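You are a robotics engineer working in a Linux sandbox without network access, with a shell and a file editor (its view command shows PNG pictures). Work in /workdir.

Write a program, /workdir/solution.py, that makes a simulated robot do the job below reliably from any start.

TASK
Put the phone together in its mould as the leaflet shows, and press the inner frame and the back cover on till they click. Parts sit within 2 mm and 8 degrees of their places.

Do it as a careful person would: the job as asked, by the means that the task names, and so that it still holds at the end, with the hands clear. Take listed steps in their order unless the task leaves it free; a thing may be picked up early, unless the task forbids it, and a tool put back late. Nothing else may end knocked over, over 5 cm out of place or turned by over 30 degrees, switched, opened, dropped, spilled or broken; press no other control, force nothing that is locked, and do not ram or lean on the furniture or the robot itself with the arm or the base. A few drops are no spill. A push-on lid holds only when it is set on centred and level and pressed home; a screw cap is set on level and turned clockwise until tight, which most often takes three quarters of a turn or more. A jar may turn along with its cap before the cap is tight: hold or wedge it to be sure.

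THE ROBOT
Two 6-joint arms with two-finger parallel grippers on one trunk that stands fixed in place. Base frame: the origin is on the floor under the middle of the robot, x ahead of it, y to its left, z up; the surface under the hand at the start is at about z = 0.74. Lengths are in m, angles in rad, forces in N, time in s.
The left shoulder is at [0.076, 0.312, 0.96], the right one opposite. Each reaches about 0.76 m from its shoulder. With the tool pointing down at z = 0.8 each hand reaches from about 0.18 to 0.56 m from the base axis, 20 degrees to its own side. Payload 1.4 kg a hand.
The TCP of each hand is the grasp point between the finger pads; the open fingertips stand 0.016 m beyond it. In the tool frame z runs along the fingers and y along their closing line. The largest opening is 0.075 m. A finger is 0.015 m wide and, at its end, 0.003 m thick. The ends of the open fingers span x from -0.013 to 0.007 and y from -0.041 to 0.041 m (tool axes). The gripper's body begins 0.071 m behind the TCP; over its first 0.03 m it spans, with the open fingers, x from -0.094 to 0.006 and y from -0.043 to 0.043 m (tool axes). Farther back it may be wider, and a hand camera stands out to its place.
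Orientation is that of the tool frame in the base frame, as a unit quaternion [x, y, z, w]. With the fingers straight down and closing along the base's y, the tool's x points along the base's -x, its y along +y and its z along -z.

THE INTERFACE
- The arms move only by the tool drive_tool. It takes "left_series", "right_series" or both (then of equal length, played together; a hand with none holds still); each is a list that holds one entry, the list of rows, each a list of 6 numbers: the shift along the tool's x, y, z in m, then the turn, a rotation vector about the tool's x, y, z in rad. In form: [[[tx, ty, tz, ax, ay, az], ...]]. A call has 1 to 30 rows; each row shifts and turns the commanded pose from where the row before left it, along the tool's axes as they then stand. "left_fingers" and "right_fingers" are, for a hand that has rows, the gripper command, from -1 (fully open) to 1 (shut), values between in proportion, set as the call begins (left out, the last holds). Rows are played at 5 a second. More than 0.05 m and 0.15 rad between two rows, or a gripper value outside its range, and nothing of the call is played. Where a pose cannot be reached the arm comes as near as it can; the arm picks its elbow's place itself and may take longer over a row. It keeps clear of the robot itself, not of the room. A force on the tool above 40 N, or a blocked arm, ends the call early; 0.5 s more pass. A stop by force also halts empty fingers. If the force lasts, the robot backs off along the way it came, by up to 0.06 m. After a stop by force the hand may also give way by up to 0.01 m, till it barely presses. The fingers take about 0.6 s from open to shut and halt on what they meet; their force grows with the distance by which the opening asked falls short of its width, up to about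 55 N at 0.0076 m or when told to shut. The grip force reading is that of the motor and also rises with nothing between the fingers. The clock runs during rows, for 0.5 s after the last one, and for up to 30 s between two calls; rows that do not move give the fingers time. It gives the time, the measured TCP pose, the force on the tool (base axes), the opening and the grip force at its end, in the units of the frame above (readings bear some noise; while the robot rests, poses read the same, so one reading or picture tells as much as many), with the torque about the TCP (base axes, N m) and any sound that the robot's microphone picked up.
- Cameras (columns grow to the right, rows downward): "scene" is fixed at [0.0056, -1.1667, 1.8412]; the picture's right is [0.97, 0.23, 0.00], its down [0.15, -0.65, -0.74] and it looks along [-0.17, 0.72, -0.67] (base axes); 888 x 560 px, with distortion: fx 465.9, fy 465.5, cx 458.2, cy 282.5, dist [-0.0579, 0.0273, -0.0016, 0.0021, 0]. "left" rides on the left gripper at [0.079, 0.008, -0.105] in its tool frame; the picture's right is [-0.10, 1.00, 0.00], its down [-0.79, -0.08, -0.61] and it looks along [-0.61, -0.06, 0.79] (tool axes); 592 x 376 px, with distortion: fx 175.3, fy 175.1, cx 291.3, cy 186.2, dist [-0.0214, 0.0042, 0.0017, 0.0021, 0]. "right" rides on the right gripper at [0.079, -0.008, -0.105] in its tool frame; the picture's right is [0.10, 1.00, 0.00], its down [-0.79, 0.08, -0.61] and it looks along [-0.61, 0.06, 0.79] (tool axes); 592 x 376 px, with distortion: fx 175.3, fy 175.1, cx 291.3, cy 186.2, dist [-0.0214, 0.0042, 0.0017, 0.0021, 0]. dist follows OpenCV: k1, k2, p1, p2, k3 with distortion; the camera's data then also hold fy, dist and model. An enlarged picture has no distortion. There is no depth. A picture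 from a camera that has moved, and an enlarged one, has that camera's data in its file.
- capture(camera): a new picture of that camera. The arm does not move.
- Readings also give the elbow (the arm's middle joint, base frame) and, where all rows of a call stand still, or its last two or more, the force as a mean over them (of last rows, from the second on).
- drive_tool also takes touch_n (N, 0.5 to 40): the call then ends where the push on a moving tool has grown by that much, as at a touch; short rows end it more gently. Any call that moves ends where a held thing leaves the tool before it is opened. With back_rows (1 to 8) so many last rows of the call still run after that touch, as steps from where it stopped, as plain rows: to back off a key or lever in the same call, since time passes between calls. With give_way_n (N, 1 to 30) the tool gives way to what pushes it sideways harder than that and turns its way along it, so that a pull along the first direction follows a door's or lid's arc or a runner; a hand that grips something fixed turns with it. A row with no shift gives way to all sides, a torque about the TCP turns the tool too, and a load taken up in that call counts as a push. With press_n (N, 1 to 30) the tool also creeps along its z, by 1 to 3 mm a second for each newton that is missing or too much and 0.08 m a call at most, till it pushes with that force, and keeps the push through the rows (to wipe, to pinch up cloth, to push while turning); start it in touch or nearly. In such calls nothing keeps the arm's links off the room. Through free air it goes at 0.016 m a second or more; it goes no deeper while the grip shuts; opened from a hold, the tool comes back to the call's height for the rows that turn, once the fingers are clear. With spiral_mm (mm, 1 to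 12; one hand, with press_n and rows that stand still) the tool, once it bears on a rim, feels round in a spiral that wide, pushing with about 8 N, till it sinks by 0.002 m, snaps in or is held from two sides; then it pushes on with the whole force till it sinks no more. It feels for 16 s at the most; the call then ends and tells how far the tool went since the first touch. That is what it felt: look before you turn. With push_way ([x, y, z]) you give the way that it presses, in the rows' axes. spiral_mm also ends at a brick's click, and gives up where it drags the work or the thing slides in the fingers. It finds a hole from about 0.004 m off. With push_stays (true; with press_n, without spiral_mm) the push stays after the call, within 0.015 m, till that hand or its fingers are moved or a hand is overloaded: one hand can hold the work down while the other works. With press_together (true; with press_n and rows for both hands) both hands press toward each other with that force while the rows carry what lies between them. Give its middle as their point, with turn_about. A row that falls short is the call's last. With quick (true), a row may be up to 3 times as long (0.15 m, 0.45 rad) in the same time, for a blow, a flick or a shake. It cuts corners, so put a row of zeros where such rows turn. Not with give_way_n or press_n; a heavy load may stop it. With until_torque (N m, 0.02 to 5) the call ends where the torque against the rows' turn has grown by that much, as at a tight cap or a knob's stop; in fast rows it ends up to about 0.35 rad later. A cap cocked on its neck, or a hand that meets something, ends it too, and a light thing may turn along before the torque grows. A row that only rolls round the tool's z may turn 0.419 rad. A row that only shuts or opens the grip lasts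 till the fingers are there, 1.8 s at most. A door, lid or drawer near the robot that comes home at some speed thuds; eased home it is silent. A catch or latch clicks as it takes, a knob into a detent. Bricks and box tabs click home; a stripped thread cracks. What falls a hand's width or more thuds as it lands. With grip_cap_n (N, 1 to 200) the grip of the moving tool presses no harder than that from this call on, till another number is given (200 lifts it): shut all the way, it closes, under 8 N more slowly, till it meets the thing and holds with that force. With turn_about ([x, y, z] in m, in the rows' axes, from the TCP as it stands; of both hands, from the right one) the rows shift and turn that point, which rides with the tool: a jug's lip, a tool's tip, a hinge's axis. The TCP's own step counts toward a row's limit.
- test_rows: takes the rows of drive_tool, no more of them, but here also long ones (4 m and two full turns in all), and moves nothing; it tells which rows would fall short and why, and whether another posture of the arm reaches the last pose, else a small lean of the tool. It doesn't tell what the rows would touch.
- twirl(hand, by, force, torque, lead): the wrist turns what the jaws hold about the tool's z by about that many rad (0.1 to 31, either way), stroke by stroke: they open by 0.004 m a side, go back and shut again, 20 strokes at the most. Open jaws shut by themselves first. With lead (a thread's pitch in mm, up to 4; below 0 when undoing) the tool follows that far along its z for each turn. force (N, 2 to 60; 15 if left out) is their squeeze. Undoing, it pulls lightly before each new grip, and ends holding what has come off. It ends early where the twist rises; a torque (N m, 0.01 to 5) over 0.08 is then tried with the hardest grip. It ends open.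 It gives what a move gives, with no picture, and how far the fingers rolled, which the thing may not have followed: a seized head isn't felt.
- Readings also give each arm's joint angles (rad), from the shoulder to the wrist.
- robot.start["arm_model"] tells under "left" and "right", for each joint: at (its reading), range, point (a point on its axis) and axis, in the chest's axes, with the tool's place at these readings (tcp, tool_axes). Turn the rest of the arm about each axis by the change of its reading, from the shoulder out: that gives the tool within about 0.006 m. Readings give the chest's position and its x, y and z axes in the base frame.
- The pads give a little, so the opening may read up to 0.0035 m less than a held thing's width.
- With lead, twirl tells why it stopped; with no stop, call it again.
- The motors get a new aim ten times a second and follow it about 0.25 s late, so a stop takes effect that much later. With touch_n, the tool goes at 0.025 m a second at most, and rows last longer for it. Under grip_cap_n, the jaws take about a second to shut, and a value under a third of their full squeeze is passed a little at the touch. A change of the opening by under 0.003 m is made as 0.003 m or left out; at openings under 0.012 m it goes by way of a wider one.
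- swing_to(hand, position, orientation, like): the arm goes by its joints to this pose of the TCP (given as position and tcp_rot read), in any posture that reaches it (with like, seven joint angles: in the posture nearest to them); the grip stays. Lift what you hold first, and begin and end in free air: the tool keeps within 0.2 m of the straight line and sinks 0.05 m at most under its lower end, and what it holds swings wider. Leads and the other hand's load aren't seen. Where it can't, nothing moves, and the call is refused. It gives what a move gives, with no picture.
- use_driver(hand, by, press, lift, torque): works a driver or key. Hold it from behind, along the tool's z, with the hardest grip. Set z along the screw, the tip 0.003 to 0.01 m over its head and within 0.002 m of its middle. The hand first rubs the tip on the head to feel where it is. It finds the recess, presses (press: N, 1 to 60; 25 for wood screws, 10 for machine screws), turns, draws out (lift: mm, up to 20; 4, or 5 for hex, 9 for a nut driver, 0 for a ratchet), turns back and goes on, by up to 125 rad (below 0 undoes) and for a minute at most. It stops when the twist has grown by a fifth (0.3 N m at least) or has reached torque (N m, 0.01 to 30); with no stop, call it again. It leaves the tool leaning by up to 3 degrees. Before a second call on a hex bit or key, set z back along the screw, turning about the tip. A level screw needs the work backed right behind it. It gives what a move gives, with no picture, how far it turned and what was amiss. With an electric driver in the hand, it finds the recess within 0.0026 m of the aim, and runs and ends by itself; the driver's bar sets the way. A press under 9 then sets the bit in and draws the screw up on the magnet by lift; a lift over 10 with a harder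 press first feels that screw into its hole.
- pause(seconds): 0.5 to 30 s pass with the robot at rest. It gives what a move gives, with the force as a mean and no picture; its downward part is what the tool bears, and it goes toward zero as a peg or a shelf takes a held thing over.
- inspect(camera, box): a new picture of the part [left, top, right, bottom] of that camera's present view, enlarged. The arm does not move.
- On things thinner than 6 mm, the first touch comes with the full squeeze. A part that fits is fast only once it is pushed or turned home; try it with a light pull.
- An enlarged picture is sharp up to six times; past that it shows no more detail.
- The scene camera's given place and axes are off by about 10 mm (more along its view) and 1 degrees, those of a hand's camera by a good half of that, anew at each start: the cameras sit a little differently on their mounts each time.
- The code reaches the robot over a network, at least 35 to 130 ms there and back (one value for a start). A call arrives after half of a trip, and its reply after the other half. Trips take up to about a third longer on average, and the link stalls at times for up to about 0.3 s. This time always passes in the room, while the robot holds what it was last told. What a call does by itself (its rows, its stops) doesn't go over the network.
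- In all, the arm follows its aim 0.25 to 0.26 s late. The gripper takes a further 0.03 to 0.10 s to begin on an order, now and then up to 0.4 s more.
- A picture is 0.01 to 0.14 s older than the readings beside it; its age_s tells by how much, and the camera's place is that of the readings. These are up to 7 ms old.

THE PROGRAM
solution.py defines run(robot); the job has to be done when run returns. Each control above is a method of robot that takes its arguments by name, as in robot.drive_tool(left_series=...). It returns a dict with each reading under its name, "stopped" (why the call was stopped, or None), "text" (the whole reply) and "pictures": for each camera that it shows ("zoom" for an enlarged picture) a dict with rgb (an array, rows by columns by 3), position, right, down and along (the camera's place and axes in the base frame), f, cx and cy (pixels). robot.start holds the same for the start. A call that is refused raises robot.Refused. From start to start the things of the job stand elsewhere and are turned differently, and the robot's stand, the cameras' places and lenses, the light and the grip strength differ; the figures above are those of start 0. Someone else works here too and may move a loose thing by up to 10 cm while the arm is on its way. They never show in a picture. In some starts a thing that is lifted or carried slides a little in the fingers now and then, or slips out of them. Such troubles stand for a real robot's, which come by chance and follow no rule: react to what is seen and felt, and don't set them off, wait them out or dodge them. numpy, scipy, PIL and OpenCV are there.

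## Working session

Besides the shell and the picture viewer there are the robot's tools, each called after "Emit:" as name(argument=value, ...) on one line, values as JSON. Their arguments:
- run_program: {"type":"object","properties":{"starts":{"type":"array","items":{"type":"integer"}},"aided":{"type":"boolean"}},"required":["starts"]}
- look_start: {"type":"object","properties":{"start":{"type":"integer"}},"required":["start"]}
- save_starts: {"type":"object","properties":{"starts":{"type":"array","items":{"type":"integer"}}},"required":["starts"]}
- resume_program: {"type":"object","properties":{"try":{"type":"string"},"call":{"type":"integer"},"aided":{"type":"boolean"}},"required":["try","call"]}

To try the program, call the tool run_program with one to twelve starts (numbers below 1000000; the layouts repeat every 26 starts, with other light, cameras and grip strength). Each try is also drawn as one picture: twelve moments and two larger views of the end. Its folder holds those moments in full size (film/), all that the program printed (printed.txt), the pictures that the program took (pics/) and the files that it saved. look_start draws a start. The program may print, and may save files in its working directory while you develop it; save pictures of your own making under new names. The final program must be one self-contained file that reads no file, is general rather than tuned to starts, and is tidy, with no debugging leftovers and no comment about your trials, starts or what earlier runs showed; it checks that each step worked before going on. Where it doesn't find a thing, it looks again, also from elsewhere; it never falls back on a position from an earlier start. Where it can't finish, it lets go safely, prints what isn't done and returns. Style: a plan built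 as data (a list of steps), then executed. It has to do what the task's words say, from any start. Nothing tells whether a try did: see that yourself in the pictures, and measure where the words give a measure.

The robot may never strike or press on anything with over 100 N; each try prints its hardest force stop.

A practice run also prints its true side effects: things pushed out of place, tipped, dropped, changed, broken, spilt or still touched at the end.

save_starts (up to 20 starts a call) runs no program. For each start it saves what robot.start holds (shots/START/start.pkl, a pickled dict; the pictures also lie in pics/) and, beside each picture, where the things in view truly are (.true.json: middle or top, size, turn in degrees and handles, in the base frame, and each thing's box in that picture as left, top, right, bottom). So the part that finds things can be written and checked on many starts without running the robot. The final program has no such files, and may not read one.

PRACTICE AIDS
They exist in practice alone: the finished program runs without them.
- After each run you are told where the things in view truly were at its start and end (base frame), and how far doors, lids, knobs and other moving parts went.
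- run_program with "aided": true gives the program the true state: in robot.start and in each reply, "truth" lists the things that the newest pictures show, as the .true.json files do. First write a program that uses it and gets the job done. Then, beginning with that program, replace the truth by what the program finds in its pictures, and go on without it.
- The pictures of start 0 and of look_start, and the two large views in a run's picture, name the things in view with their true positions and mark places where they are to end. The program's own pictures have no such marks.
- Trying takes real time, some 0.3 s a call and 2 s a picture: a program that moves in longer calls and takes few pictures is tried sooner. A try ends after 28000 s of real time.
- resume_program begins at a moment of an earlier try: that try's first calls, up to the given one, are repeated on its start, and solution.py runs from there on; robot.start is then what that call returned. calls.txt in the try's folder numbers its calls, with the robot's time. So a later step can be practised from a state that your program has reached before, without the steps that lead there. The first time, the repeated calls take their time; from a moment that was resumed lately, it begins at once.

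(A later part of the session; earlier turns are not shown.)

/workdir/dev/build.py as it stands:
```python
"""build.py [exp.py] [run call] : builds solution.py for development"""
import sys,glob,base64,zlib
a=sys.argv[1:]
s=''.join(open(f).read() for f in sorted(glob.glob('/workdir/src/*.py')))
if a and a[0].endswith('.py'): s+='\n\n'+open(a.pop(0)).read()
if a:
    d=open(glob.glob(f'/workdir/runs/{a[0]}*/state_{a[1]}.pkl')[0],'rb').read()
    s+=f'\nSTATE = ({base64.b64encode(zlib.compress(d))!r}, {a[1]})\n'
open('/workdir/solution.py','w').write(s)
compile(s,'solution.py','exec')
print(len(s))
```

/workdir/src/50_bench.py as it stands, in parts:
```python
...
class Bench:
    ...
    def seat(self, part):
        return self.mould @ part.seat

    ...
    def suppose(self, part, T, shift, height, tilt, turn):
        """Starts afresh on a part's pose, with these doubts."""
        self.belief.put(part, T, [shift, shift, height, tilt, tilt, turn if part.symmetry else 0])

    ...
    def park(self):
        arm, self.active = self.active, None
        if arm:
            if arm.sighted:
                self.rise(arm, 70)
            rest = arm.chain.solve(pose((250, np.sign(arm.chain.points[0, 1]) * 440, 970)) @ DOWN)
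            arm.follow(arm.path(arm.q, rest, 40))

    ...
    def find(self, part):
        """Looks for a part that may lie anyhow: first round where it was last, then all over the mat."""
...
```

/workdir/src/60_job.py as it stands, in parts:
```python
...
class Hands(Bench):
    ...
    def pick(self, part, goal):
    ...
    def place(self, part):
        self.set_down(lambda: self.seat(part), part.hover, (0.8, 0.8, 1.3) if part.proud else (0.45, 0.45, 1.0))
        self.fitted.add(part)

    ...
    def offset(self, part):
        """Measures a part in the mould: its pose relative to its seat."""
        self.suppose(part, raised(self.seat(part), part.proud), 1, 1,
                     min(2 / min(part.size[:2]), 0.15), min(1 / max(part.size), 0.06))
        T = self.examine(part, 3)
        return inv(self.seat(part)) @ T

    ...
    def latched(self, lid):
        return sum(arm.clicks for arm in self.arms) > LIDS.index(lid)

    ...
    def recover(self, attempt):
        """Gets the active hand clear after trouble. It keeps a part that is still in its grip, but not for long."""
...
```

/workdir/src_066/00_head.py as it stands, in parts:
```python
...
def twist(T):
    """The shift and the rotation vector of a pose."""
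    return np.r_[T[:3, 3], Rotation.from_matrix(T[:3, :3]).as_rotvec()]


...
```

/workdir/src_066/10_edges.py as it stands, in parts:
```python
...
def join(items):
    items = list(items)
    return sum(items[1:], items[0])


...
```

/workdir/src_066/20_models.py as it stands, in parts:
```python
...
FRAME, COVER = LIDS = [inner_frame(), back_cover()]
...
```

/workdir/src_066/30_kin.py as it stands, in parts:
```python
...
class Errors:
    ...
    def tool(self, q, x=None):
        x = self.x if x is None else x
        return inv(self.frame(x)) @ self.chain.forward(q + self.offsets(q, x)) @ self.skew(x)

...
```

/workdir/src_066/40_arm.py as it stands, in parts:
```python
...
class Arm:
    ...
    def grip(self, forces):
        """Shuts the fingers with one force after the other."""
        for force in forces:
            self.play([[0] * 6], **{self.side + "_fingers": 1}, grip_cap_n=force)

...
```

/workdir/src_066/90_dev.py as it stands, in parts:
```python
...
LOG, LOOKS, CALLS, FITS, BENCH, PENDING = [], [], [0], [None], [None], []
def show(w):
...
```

View /workdir/pics/a.png

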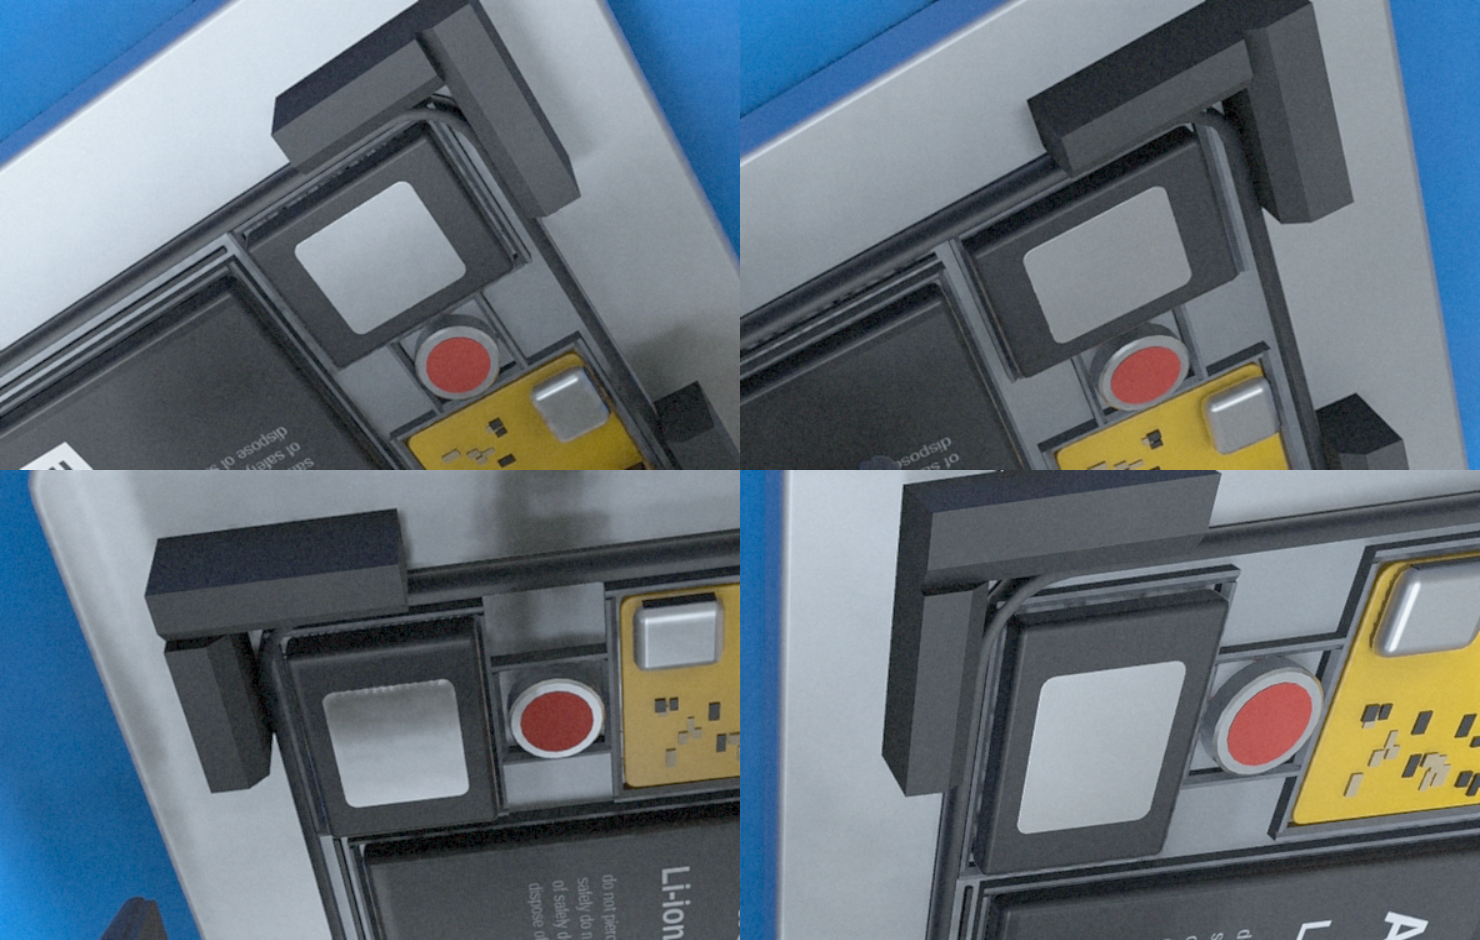

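```bash
cd /workdir; for f in runs/04[6-9]_*/log.txt runs/06[569]_*/log.txt; do echo -n "$(echo $f | cut -c6-17) "; grep "RELEASE inner frame\|OFFSET inner frame" $f | sed 's/  RELEASE inner frame \[/| R /; s/  OFFSET inner frame \[/> /; s/\].*//' | awk '{if($1=="|") printf "| R %s %s z%s ", $3,$4,$5; else printf "> z%s r%s p%s y%s ", $4,$5,$6,$7}'; echo; done
```

```text
046_start133 | R -0.54 -0.82 z4.56 > z1.43 r0.11 p-0.15 y0.08 
046_start136 | R 0.41 0.86 z5.70 > z1.38 r0.11 p0.01 y-0.02 
046_start139 | R 0.41 -0.45 z5.23 > z1.27 r0.10 p0.06 y0.16 
046_start142 | R -0.66 -0.32 z4.10 > z1.33 r-0.04 p-0.19 y0.04 
046_start144 | R 0.08 -0.55 z3.97 > z1.34 r0.17 p0.00 y-0.02 
046_start145 
046_start148 | R -0.71 -0.90 z4.88 > z1.45 r0.20 p0.02 y-0.05 
046_start150 | R -0.20 0.36 z6.58 > z1.33 r-0.11 p0.29 y-0.10 
047_start136 | R -0.58 -0.06 z4.13 > z1.37 r0.14 p0.05 y0.01 > z1.54 r0.28 p0.11 y0.03 
047_start145 | R 0.21 -0.00 z5.88 > z1.27 r-0.04 p0.19 y-0.00 
048_start4/l 
048_start8/l 
049_start156 | R -0.32 -0.28 z4.25 > z1.43 r-0.00 p0.12 y0.02 
049_start159 | R 0.28 0.12 z4.84 > z1.29 r-0.01 p-0.24 y-0.10 
049_start160 | R 0.22 -0.63 z4.28 > z1.17 r-0.21 p-0.34 y0.10 
049_start162 | R 0.27 0.18 z4.60 > z1.40 r0.12 p0.02 y0.07 
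049_start165 | R -0.10 -0.41 z3.78 > z1.20 r0.07 p0.08 y0.06 
049_start171 | R -0.42 -0.08 z5.17 > z1.48 r0.00 p0.16 y-0.09 > z1.48 r0.11 p0.07 y0.04 
049_start175 
049_start176 | R -0.22 0.32 z4.45 > z1.44 r0.10 p-0.04 y-0.01 
065_start216 | R 0.34 0.32 z4.52 > z1.38 r-0.03 p-0.20 y0.07 
065_start220 | R -0.10 -0.04 z4.06 > z1.31 r0.04 p-0.18 y-0.09 
065_start222 | R -0.52 -0.10 z4.04 > z1.20 r-0.08 p0.02 y0.23 
065_start224 | R -0.17 0.17 z4.22 > z1.23 r0.09 p0.03 y0.10 
065_start225 | R -0.06 -0.57 z4.47 > z1.22 r0.02 p-0.21 y-0.03 
065_start226 | R 0.43 -0.18 z5.21 > z1.46 r0.09 p0.09 y-0.06 
065_start227 | R -0.30 -0.02 z4.37 > z1.45 r0.11 p0.00 y-0.07 
065_start228 | R 0.14 -0.01 z4.82 > z1.46 r0.16 p0.14 y0.06 
065_start231 | R 0.32 -0.23 z4.53 > z1.28 r0.06 p-0.19 y-0.05 
065_start232 | R 0.31 -0.48 z4.11 > z1.16 r-0.15 p-0.25 y-0.02 
066_start261 | R 0.38 -0.12 z5.31 > z1.27 r-0.14 p0.21 y0.25 
066_start262 | R -0.04 0.51 z5.54 > z1.31 r-0.08 p0.11 y-0.20 
066_start265 | R 0.00 -0.03 z3.82 > z1.45 r0.03 p-0.13 y0.14 
066_start267 | R -0.24 0.27 z4.90 > z1.45 r0.27 p0.10 y0.06 
066_start270 | R 0.32 -0.09 z4.58 > z1.15 r-0.15 p-0.23 y-0.06 
066_start271 | R -0.12 0.54 z4.28 > z1.33 r-0.12 p-0.19 y-0.03 
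066_start273 | R -0.12 -0.40 z5.28 > z1.38 r0.08 p-0.12 y0.10 
066_start278 | R 0.16 -0.42 z6.20 > z1.38 r0.03 p0.08 y0.02 
066_start279 | R -0.26 0.09 z4.67 > z1.39 r-0.06 p0.01 y0.14 
066_start281 | R -0.89 0.10 z5.00 > z1.74 r-0.49 p0.44 y-0.06 > z1.70 r-0.49 p0.16 y-0.03 > z1.73 r-0.45 p0.18 y-0.03 | R -147.83 105.22 z-4.85 | R 0.33 -0.19 z4.64 > z1.36 r-0.30 p0.09 y0.02 
066_start282 | R 0.47 -0.38 z5.32 > z1.26 r0.12 p-0.14 y0.10 
066_start285 | R -0.40 0.62 z4.61 > z1.25 r0.01 p-0.14 y-0.05 
069_start313 | R -0.13 -0.13 z4.48 > z1.36 r0.00 p0.12 y0.07 
069_start315 | R -0.21 -0.39 z4.69 > z1.33 r-0.08 p-0.23 y-0.00 
069_start318 | R 0.77 0.04 z5.69 > z1.35 r0.22 p0.13 y0.22 
069_start321 | R 0.42 -0.03 z5.40 > z1.27 r0.05 p-0.02 y0.13 
069_start324 | R 0.05 -0.44 z4.50 > z1.32 r-0.05 p-0.26 y-0.08 
069_start326 | R 0.49 0.53 z5.37 > z1.27 r0.04 p0.04 y0.12 
069_start327 | R -0.37 -0.07 z4.95 > z1.51 r-0.13 p0.07 y0.02 
069_start328 | R 0.01 -0.77 z5.17 > z1.21 r0.13 p0.11 y0.06 
069_start330 | R 0.15 -0.35 z3.93 > z1.43 r0.44 p0.17 y0.01 
069_start331 | R 0.37 0.40 z5.71 > z1.43 r0.04 p-0.04 y-0.17 
069_start332 | R -0.04 -0.24 z7.45 > z1.41 r0.13 p0.15 y-0.13 
069_start335 
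```

```bash
cd /workdir; cat > exp/drop.py <<'E'
def tr(robot, keys):
    out = []
    for t in robot.capture(camera="scene").get("truth", []):
        if any(k in t["name"] for k in keys):
            out.append(f'{t["name"][-7:]} {t["centre"]} {t["yaw"]} t{t["tilt"]};')
    return " ".join(out)


def EXPERIMENT(h):
    part = COVER if h.latched(FRAME) else FRAME
    part.hover = 12.8 - part.place[2]
    for k in range(8):
        try:
            if part in h.fitted:
                h.suppose(part, h.poses[part], 1, 0.5, 0.01, 0.01)
                h.fitted.remove(part)
                h.loose.add(part)
            if part not in h.loose and not h.held:
                h.find(part)
            if not h.held:
                h.pick(part, h.seat(part))
            h.place(part)
            rel = [l for l in LOG if "RELEASE" in l][-1]
            off = h.offset(part)
            print(k, h.active.side, "w", h.grip.width, rel[rel.index("["):rel.index("]") + 1], "->", show(twist(off)), tr(h.robot, ("battery", part.name[-5:])))
        except Trouble as t:
            print("trouble", t)
            h.recover(0)
    h.park()
E
python3 dev/build.py exp/drop.py 069_start332 552
```

```text
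220945
```

Emit:
resume_program(try="069_start332", call=552, aided=true)

```text
start 332: the program ran to its end; ended at 1292 s after 341 calls; force stops 0; side effects: none; picture: runs/076_start332/film.png
truly, at the start (base frame, m): green logic board middle [0.438, -0.115, 0.752], turned -87.0 degrees; yellow charging board middle [0.438, 0.175, 0.752], turned -94.0 degrees; large rear camera middle [0.498, -0.105, 0.753], turned -84.0 degrees; earpiece middle [0.413, -0.17, 0.752], turned -94.0 degrees; loudspeaker middle [0.438, 0.235, 0.752], turned -84.0 degrees; slim battery middle [0.601, 0.035, 0.752], turned -87.0 degrees; dark blue inner frame middle [0.598, 0.183, 0.752], turned -90.0 degrees; orange back cover middle [0.598, -0.113, 0.752], turned -90.0 degrees
truly, at the end (base frame, m): green logic board middle [0.482, -0.01, 0.757], turned -90.0 degrees; large rear camera middle [0.514, -0.029, 0.758], turned -90.0 degrees; small rear camera middle [0.514, -0.01, 0.758], turned -90.0 degrees; slim battery middle [0.493, 0.043, 0.758], turned -90.0 degrees; dark blue inner frame middle [0.493, 0.035, 0.759], turned -90.0 degrees; orange back cover middle [0.493, 0.035, 0.764], turned -90.0 degrees
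0 right w 36 [0.14 0.15 6.12 -0.16 0.12 -0.23] -> [0.02 0.71 1.23 -0.64 0.07 -0.55] battery [0.493, 0.043, 0.758] -90.0 t0; k cover [0.493, 0.035, 0.764] -91.0 t0;
1 left w 68 [0.29 -0.10 5.84 -0.02 -0.30 0.05] -> [0.05 -0.13 1.05 0.14 0.10 0.10] battery [0.493, 0.043, 0.758] -90.0 t0; k cover [0.493, 0.035, 0.764] -90.0 t0;
2 left w 68 [-0.01 0.32 6.81 -0.01 -0.04 -0.08] -> [0.12 0.17 1.06 0.13 0.04 0.02] battery [0.493, 0.043, 0.758] -90.0 t0; k cover [0.493, 0.035, 0.764] -90.0 t0;
3 left w 68 [-0.05 -0.17 4.36 -0.10 0.08 -0.22] -> [-0.05 -0.12 1.06 0.09 0.08 -0.17] battery [0.493, 0.043, 0.758] -90.0 t0; k cover [0.493, 0.035, 0.764] -90.0 t0;
4 left w 68 [-0.02 -0.45 6.32 -0.04 -0.07 0.07] -> [0.15 -0.46 1.08 0.11 0.03 0.04] battery [0.493, 0.043, 0.758] -90.0 t0; k cover [0.493, 0.035, 0.764] -90.0 t0;
5 left w 68 [0.34 0.20 5.00 0.08 0.20 -0.01] -> [0.17 -0.12 1.08 0.09 0.11 0.03] battery [0.493, 0.043, 0.758] -90.0 t0; k cover [0.493, 0.035, 0.764] -90.0 t0;
6 left w 68 [0.23 0.53 5.97 0.08 0.09 0.09] -> [0.03 -0.48 1.05 0.12 0.07 0.18] battery [0.493, 0.043, 0.758] -90.0 t0; k cover [0.493, 0.035, 0.764] -90.0 t0;
7 left w 68 [0.28 -0.14 5.19 0.02 0.02 -0.12] -> [0.17 -0.34 1.05 0.12 0.05 -0.11] battery [0.493, 0.043, 0.758] -90.0 t0; k cover [0.493, 0.035, 0.764] -90.0 t0;
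```

```bash
cd /workdir; cat exp/drop.py > exp/drop2.py; cat >> exp/drop2.py <<'E'


all_grips = grips
grips = lambda part: (g for g in all_grips(part) if part is not COVER or g.width == 36 and g.tool[2, 2] > -0.92)
E
python3 dev/build.py exp/drop2.py 069_start332 552
```

```text
221078
```

Emit:
resume_program(try="069_start332", call=552, aided=true)

```text
start 332: the program ran to its end; ended at 1200 s after 301 calls; force stops 0; side effects: none; picture: runs/077_start332/film.png
truly, at the start (base frame, m): green logic board middle [0.438, -0.115, 0.752], turned -87.0 degrees; yellow charging board middle [0.438, 0.175, 0.752], turned -94.0 degrees; large rear camera middle [0.498, -0.105, 0.753], turned -84.0 degrees; earpiece middle [0.413, -0.17, 0.752], turned -94.0 degrees; loudspeaker middle [0.438, 0.235, 0.752], turned -84.0 degrees; slim battery middle [0.601, 0.035, 0.752], turned -87.0 degrees; dark blue inner frame middle [0.598, 0.183, 0.752], turned -90.0 degrees; orange back cover middle [0.598, -0.113, 0.752], turned -90.0 degrees
truly, at the end (base frame, m): green logic board middle [0.482, -0.011, 0.757], turned -90.0 degrees; large rear camera middle [0.514, -0.029, 0.758], turned -90.0 degrees; small rear camera middle [0.514, -0.01, 0.758], turned -90.0 degrees; slim battery middle [0.493, 0.043, 0.758], turned -90.0 degrees; dark blue inner frame middle [0.493, 0.035, 0.759], turned -90.0 degrees; orange back cover middle [0.493, 0.035, 0.764], turned -90.0 degrees
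trouble the right arm was stopped: stopped in row 1 (right hand): the held thing left the tool; the commanded pose is now the measured one
1 right w 36 [0.10 0.71 5.30 0.13 0.04 0.05] -> [-0.05 1.16 1.37 -0.74 0.05 -0.25] battery [0.494, 0.043, 0.758] -90.0 t0; k cover [0.494, 0.035, 0.764] -90.0 t0;
trouble the right arm was stopped: stopped in row 5 (right hand): the held thing left the tool; the commanded pose is now the measured one
3 right w 36 [0.07 0.68 5.93 -0.26 0.12 -0.15] -> [0.40 0.05 1.19 -0.53 0.05 -0.46] battery [0.493, 0.043, 0.758] -90.0 t0; k cover [0.492, 0.035, 0.764] -90.0 t0;
4 right w 36 [-0.07 -0.01 4.53 0.07 0.13 0.11] -> [0.22 0.78 1.30 -0.54 0.03 -0.07] battery [0.493, 0.043, 0.758] -90.0 t0; k cover [0.493, 0.035, 0.764] -90.0 t0;
trouble the right arm was stopped: stopped in row 5 (right hand): the held thing left the tool; the commanded pose is now the measured one
6 right w 36 [0.29 -0.64 5.23 -0.27 -0.03 0.05] -> [0.38 0.43 1.24 -0.52 -0.02 0.01] battery [0.493, 0.043, 0.758] -90.0 t0; k cover [0.493, 0.035, 0.764] -90.0 t0;
7 right w 36 [0.53 0.53 5.73 -0.04 -0.12 -0.06] -> [0.24 0.49 1.28 -0.55 -0.01 -0.15] battery [0.493, 0.043, 0.758] -90.0 t0; k cover [0.493, 0.035, 0.764] -90.0 t0;
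```

```bash
cd /workdir; python3 dev/build.py exp/drop.py 069_start332 490
```

```text
208565
```

Emit:
resume_program(try="069_start332", call=490, aided=true)

```text
start 332: the program ran to its end; ended at 1139 s after 328 calls; force stops 0; side effects: none; picture: runs/078_start332/film.png
truly, at the start (base frame, m): green logic board middle [0.438, -0.115, 0.752], turned -87.0 degrees; yellow charging board middle [0.438, 0.175, 0.752], turned -94.0 degrees; large rear camera middle [0.498, -0.105, 0.753], turned -84.0 degrees; earpiece middle [0.413, -0.17, 0.752], turned -94.0 degrees; loudspeaker middle [0.438, 0.235, 0.752], turned -84.0 degrees; slim battery middle [0.601, 0.035, 0.752], turned -87.0 degrees; dark blue inner frame middle [0.598, 0.183, 0.752], turned -90.0 degrees; orange back cover middle [0.598, -0.113, 0.752], turned -90.0 degrees
truly, at the end (base frame, m): green logic board middle [0.482, -0.01, 0.757], turned -90.0 degrees; yellow charging board middle [0.51, 0.094, 0.758], turned -91.0 degrees; large rear camera middle [0.514, -0.029, 0.758], turned -90.0 degrees; small rear camera middle [0.514, -0.01, 0.758], turned -90.0 degrees; loudspeaker middle [0.472, 0.094, 0.758], turned -90.0 degrees; slim battery middle [0.493, 0.043, 0.758], turned -90.0 degrees; dark blue inner frame middle [0.493, 0.035, 0.761], turned -90.0 degrees; orange back cover middle [0.598, -0.113, 0.752], turned -90.0 degrees
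0 left w 68 [-0.34 -0.44 8.89 -0.24 -0.12 -0.05] -> [0.58 -0.14 1.42 -0.02 0.14 0.14] battery [0.494, 0.043, 0.758] -90.0 t0; r frame [0.493, 0.035, 0.761] -90.0 t0;
1 left w 68 [-0.92 -0.08 9.89 -0.20 0.09 -0.03] -> [0.45 -0.32 1.78 0.01 -0.21 0.24] battery [0.493, 0.043, 0.758] -90.0 t0; r frame [0.493, 0.035, 0.761] -90.0 t0;
2 left w 68 [-0.03 0.02 9.41 0.14 0.08 -0.08] -> [0.07 -0.11 1.60 0.02 -0.05 -0.03] battery [0.493, 0.043, 0.758] -90.0 t0; r frame [0.493, 0.035, 0.761] -90.0 t0;
3 left w 68 [0.76 -0.62 10.37 -0.04 -0.14 -0.02] -> [0.49 -0.18 1.47 -0.17 0.15 -0.05] battery [0.493, 0.043, 0.758] -90.0 t0; r frame [0.493, 0.035, 0.761] -90.0 t0;
4 left w 68 [-0.11 0.60 10.42 0.20 0.01 0.01] -> [0.57 -0.37 1.70 -0.10 -0.12 0.22] battery [0.493, 0.043, 0.758] -90.0 t0; r frame [0.493, 0.035, 0.761] -90.0 t0;
5 left w 68 [0.52 0.12 9.77 0.14 0.09 0.20] -> [0.26 -0.32 1.49 -0.27 0.03 -0.03] battery [0.493, 0.043, 0.758] -90.0 t0; r frame [0.493, 0.035, 0.761] -90.0 t0;
6 left w 68 [-0.05 -0.38 9.37 -0.14 0.16 0.05] -> [0.32 -0.24 1.51 0.00 0.10 0.02] battery [0.493, 0.043, 0.758] -90.0 t0; r frame [0.493, 0.035, 0.761] -90.0 t0;
7 left w 68 [0.55 -0.02 9.38 0.02 -0.07 0.07] -> [0.50 -0.13 1.79 0.01 -0.20 0.10] battery [0.493, 0.043, 0.758] -90.0 t0; r frame [0.493, 0.035, 0.761] -90.0 t0;
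```

```bash
cd /workdir && ls && wc -l src/*.py && cat src/20_models.py
```

```text
dev
exp
pics
runs
shots
solution.py
src
src_049
src_066
src_v1
start0
   73 src/00_head.py
  360 src/10_edges.py
  202 src/20_models.py
  144 src/30_kin.py
  212 src/40_arm.py
  392 src/50_bench.py
  405 src/60_job.py
  365 src/90_dev.py
 2153 total

# ---------------------------------------------------------------- the phone

TABLE, MAT, PEDESTAL, FLOOR, RIB_TOP, RIM_TOP, GUIDE_TOP = -13.0, -10.0, -3.2, 2.0, 3.8, 4.5, 10.0
PLAY = 0.3
BLUE, METAL, BLACK = (15, 75, 170), (150, 158, 172), (36, 38, 44)
CORNERS = list(itertools.product((-1, 1), repeat=2))


@dataclass(eq=False)
class Part:
    """A part's frame has its origin in the middle of its underside."""
    name: str
    size: tuple
    place: tuple
    paint: list
    marks: Edges           # the edges that show against any ground
    outline: Edges = None  # those that its pocket hides
    symmetry: int = 1      # how many of its turns look alike; 0 for all
    ribs: str = ""         # the sides on which its pocket's rib stands free
    holds: list = None     # what it can be taken by, the best first: x, y, length, width, the fingertips' height, top
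    bulk: tuple = None     # where it has its full height: x, y, length, width
    top: tuple = None      # a point on which it can be pushed
    proud: float = 0.0     # how far it stands above its place till it is pressed on
    hover: float = 2.2     # how far above its place it is let go, if the fingers have room
    shy: tuple = (0, 0)    # the side of its place on which it is least likely to catch on something

    def __post_init__(self):
        self.holds = self.holds or [(0, 0, *self.size[:2], 0.45, self.size[2])]
        self.top = self.top or (0, 0, self.size[2])
        self.edges, self.small = self.marks + self.outline if self.outline else self.marks, max(self.size) < 20
        self.seat, self.solid = flat(*self.place), block(*(self.bulk or (0, 0, *self.size[:2])), 0, self.size[2])

    def box(self, margin=0.0):
        w, h = np.array(self.size[:2]) / 2 + margin
        return np.r_[area(-w, w, -h, h, 0, 2), area(-w, w, -h, h, self.size[2], 2)]


def logic_board():
    shields = [patch(-2.9, 13, *span, [(0, 3.5)], ANY) for span in ((4.6, 16.4), (-17.4, 1.4))]
    plugs = [patch(-13.5, -11.75, *span, [(0, 2.55)], WARM, 0.5, sides="NSE") for span in ((7.5, 14.65), (-4.55, 2.65))]
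    return Part("logic board", (30, 39, 3.5), (45, -11, FLOOR),
                [((45, 95, 65), area(-13, -5, -18, 18, 1)), (METAL, area(-1, 11, -15, 14, 3))],
                join(shields + plugs), rect(0, 0, 30, 39, [(0, 0.5), (0, 1.3)], GREEN, 2),
                ribs="NE", holds=[(0, 0, 30, 39, -0.35, 1.3)], bulk=(5, -0.5, 16, 34), top=(3, -4, 3.5))


def charging_board():
    marks = (patch(-11.9, -0.75, 5.05, 10.95, [(0, 1.4), (0, 3.9)], DARK, step=0.7, sides="NSE")
             + patch(-12, -5.2, -11.9, -4.35, [(0, 1.4), (0, 3.9)], ANY, 1.5, 0.7, "NSE"))
    return Part("charging board", (24, 28, 4), (-59, 16.5, FLOOR),
                [((190, 140, 50), area(1, 10, -12, 12, 1)), (BLACK, area(-10, -2, 6.5, 9.5, 4, 2))],
                marks, rect(0, 0, 24, 28, [(0, 0.5), (0, 1.2)], WARM, 2, 1),
                ribs="S", holds=[(0, 0, 24, 28, -0.25, 1.3)], bulk=(-6.5, -0.6, 11, 23), top=(3, 0, 1.3))


def camera(name, width, height, can, lens, x, y, ribs):
    marks = (disc(0, 0, lens, [(0, can + 0.2), (0, height)], DARK, 32)
             + rect(0, 0, width - 0.2, width - 0.2, [(0, can)], ANY, step=width / 14))
    return Part(name, (width, width, height), (x, y, FLOOR),
                [(BLACK, ring(0.58 * lens, 0.58 * lens, height, 3)), (METAL, ring(0.78 * width, 0.78 * width, can, 2))],
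                marks, symmetry=4, ribs=ribs, holds=[(0, 0, width, width, can / 2 - 1.5, can)])


def sounder(name, size, height, plate, x, y):
    return Part(name, (*size, height), (x, y, FLOOR),
                [(BLACK, ring(*np.add(size, plate) / 2, height)), (METAL, ring(*np.multiply(plate, 0.6), height, 3))],
                rect(0, 0, *plate, [(0, height)], BRIGHT, 1.3, sum(plate) / 35),
                rect(0, 0, *size, [(0, 0.4), (0, height - 0.4)], DARK, 1.2, sum(size) / 30), symmetry=2, ribs="N")


def motor():
    return Part("motor", (10, 10, 4), (-59, -4.7, FLOOR), [((145, 35, 35), area(-2, 2, -2, 2, 4))],
                disc(0, 0, 7.6, [(0, 4)], RED, 32) + disc(0, 0, 10.05, [(0, 3.55)], ANY, 32), symmetry=0, ribs="EW")


def battery():
    marks = patch(-5.37, 25, -22.5, -13.44, [(0, 3.95)], BRIGHT) + rect(33, 9, 4, 36, [(0, 4)], WARM, 0, 1, "W")
    outline = (rect(-2, 0, 66, 55.6, [(0, 0.3), (0, 3.7)], DARK, 2, 2, "NSW")
               + rect(33, 0, 4, 56, [(0, 0), (0, 4)], WARM, 2, 2, "E"))
    return Part("battery", (70, 56, 4), (-8, 0, FLOOR),
                [(BLACK, area(-31, 27, -9, 24, 4)), ((190, 165, 50), area(33, 33, 0, 25, 4))], marks, outline)


def inner_frame():
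    contacts = [rect(x, y, 3.25, 2.3, [(0, 4.5)], WARM, 0.5, 1) for x in (-67.85, -49.9, 67.55) for y in (-5.8, -25.8)]
    outline = (rect(0, 0, 149.1, 67.5, [(0, 1.4), (0, 3.95), (-0.7, 4.3)], DARK, 9, 3)
               + rect(-7.5, 0, 73.4, 64.9, [(0, 4), (0, 4.1)], WARM, 7, 3, "EW", True))
    return Part("inner frame", (150, 68, 4.5), (0, 0, 3.5),
                [((42, 48, 90), np.r_[area(-71, -48, 0, 28, 4.5), area(31, 70, 5, 9, 4.5)]),
                 ((105, 112, 150), area(38, 55, -21, -2, 4.5))],
                join(contacts) + patch(34.65, 58.7, -24.85, 1.17, [(0, 4.5)], BRIGHT), outline,
                holds=[(0, 0, 150, 68, 0.8, 4.5), (51.9, 0, 45.4, 20, 0.35, 4.5)], top=(35, 5, 4.5), proud=1.3, hover=4.2,
                shy=(-0.7, -0.7))


def back_cover():
    marks = (patch(34.67, 72.4, 9.68, 30.4, [(0, 1.5), (0, 3.4)], ANY, 4.5)
             + disc(45, 21, 9, [(0, 3.6)], BRIGHT) + disc(63.5, 21, 12.15, [(0, 3.6)], BRIGHT)
             + rect(0, 0, 150, 68, [(0, 0), (0, 1.5)], WARM, 9, 2.5))
    return Part("back cover", (150, 68, 1.5), (0, 0, 7.5),
                [((200, 105, 60), area(-68, 68, -28, 4, 1.5, 5)), (BLACK, area(53, 55, 12, 29, 3.4, 3))], marks,
                holds=[(0, 0, 150, 68, -1.5, 1.5), (53.5, 17.5, 36, 5, 1.7, 3.5)], proud=1.3)


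LOUDSPEAKER = sounder("loudspeaker", (24, 19), 4.4, (15.05, 13.5), -59, -21.5)
INNER_PARTS = [
    logic_board(), charging_board(),
    camera("large camera", 15, 5.4, 3.85, 11.95, 63.5, 21, "SW"),
    camera("small camera", 11, 5.05, 3.6, 8.3, 45, 21, "NSEW"),
    sounder("earpiece", (8.5, 15), 4, (5.35, 10.55), 67.5, -21),
    camera("selfie camera", 8, 4.1, 2.9, 5.45, 67.5, -3.5, "NS"),
    motor(), LOUDSPEAKER, battery(),
]
FRAME, COVER = LIDS = [inner_frame(), back_cover()]
PARTS = INNER_PARTS + LIDS
GUIDES = [solid for a, b in CORNERS for solid in (block(69 * a, 37.3 * b, 24.6, 6, 0, GUIDE_TOP),
                                                  block(78.3 * a, 28.8 * b, 6, 23, 0, GUIDE_TOP))]
WALLS = ([block(0, 0, 184, 102, MAT, 0), block(0, 0, 150, 68, 0, RIB_TOP)]
         + [block(0, 33 * side, 150, 2, 0, RIM_TOP) for side in (-1, 1)]
         + [block(74 * side, 0, 2, 68, 0, RIM_TOP) for side in (-1, 1)])
GROUND = [block(0, 0, 480, 270, TABLE, MAT), block(0, 0, 4000, 4000, TABLE - 20, TABLE)]


def guide_edges():
    wall, found = [(0, 0), (0, GUIDE_TOP)], []
    for a, b in CORNERS:
        found += [line((58 * a, 40.3 * b), (79 * a, 40.3 * b), (0, b), wall, DARK, 2),
                  line((81.3 * a, 18.5 * b), (81.3 * a, 38 * b), (a, 0), wall, DARK, 2),
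                  line((56.7 * a, 37.3 * b), (56.7 * a, 39.5 * b), (-a, 0), wall, DARK, 1),
                  line((78.3 * a, 17.4 * b), (80.5 * a, 17.4 * b), (0, -b), wall, DARK, 1)]
    return join(found)


def chassis_edges(filled):
    """The edges that the chassis shows with these parts in it."""
    found = [rect(-8, 16 * side, 60, 9, [(0, FLOOR + 0.05)], BRIGHT, step=2) for side in (-1, 1)]
    found.append(rect(0, 0, 150, 68, [(0, 0), (0, RIM_TOP - 0.8), (-0.7, RIM_TOP - 0.1)], DARK, trim=20, step=2.5))
    for part in INNER_PARTS:
        box = (*part.place[:2], part.size[0] + 2 * PLAY, part.size[1] + 2 * PLAY)
        step = 1.2 + part.size[0] / 40
        if part not in filled:
            found.append(rect(*box, [(0, FLOOR), (0, FLOOR + 1.3), (-0.6, RIB_TOP)], DARK, 1.2, step, hole=True))
        if part.ribs:
            found.append(rect(*box, [(1, FLOOR), (1, RIB_TOP)], DARK, 0.5, step, part.ribs))
    return join(found)


PLATE = rect(0, 0, 184, 102, [(-0.87, -0.2), (-0.1, -0.97)], WARM, trim=8, step=2.5)
MOULD = PLATE + guide_edges()
PLATE_PAINT = [(METAL, ring(172, 92, 0)), (BLUE, ring(205, 122, MAT))]
MAT_EDGE = rect(0, 0, 479.8, 269.7, [(0, -11.9), (0, -10.7)], COOL, trim=10, step=3)
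RULER = edges(np.c_[np.linspace(-220, 220, 89), np.full(89, -126)], np.tile((1, 0), (89, 1)), [(0, MAT - 0.1)], STROKE)
MAT_PAINT = [(BLUE, ring(440, 230, MAT, 7)), (BLUE, ring(360, 160, MAT))]


# ---------------------------------------------------------------- the hand, in the tool's frame

TIP, WIDEST = 16.0, 75.0
FACE, FRONT, BACK = 5.05, 7.0, -8.0    # the x of a finger's front as it is seen, and of its pad's two edges
DOWN = pose(turn=(0, np.pi, 0))
# Cross-sections of a finger: z, the x of its back, its thickness.
FINGER = np.array([(TIP, -6.52, 2.69), (-11.7, -29.7, 7.53), (-30, -45, 14.95), (-71, -80, 32)])


def finger_corners(opening, side, section):
    z, back, thickness = FINGER[section]
    pad = opening / 2 + 0.13
    return np.array([(x, side * y, z) for x in (FACE, back) for y in (pad, pad + thickness)])


def finger_edges(opening):
    found = []
    for side in (-1, 1):
        tip, knee, root = (finger_corners(opening, side, k) for k in range(3))
        outward = np.array([0.0, side, 0])
        found += [ridge(tip[1], knee[1], outward, 20), ridge(knee[1], root[1], outward, 20),
                  ridge(tip[0], tip[1], np.array([0.5, 0, 1]), 6),
                  ridge(tip[0], tip[2], -outward, 10), ridge(tip[2], knee[2], -outward, 20)]
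    return join(found)


def finger_points(closed, opened):
    """Points of the space that the fingers' ends sweep between two openings."""
    points = []
    for z in TIP - np.array([0, 1.5, 3, 5, 8, 12, 20]):
        back, thickness = (np.interp(-z, -FINGER[:, 0], FINGER[:, k]) for k in (1, 2))
        points.append(area(min(back, BACK), FRONT, closed / 2, opened / 2 + thickness, z, 5))
    return np.concatenate(points + [p * (1, -1, 1) for p in points])


def hand_solids(opening):
    fingers = [hull(np.r_[finger_corners(opening, side, k), finger_corners(opening, side, k + 1)])
               for side in (-1, 1) for k in range(3)]
    return fingers + [block(-44, 0, 100, 90, -200, -71)]


def camera_mount(side):
    s = 1 if side == "right" else -1
    return from_axes([[0.0967 * s, 0.9953, 0], [-0.7871, 0.0768 * s, -0.6121], [-0.6092, 0.0588 * s, 0.7908]],
                     (79, -7.4 * s, -104.75))
```

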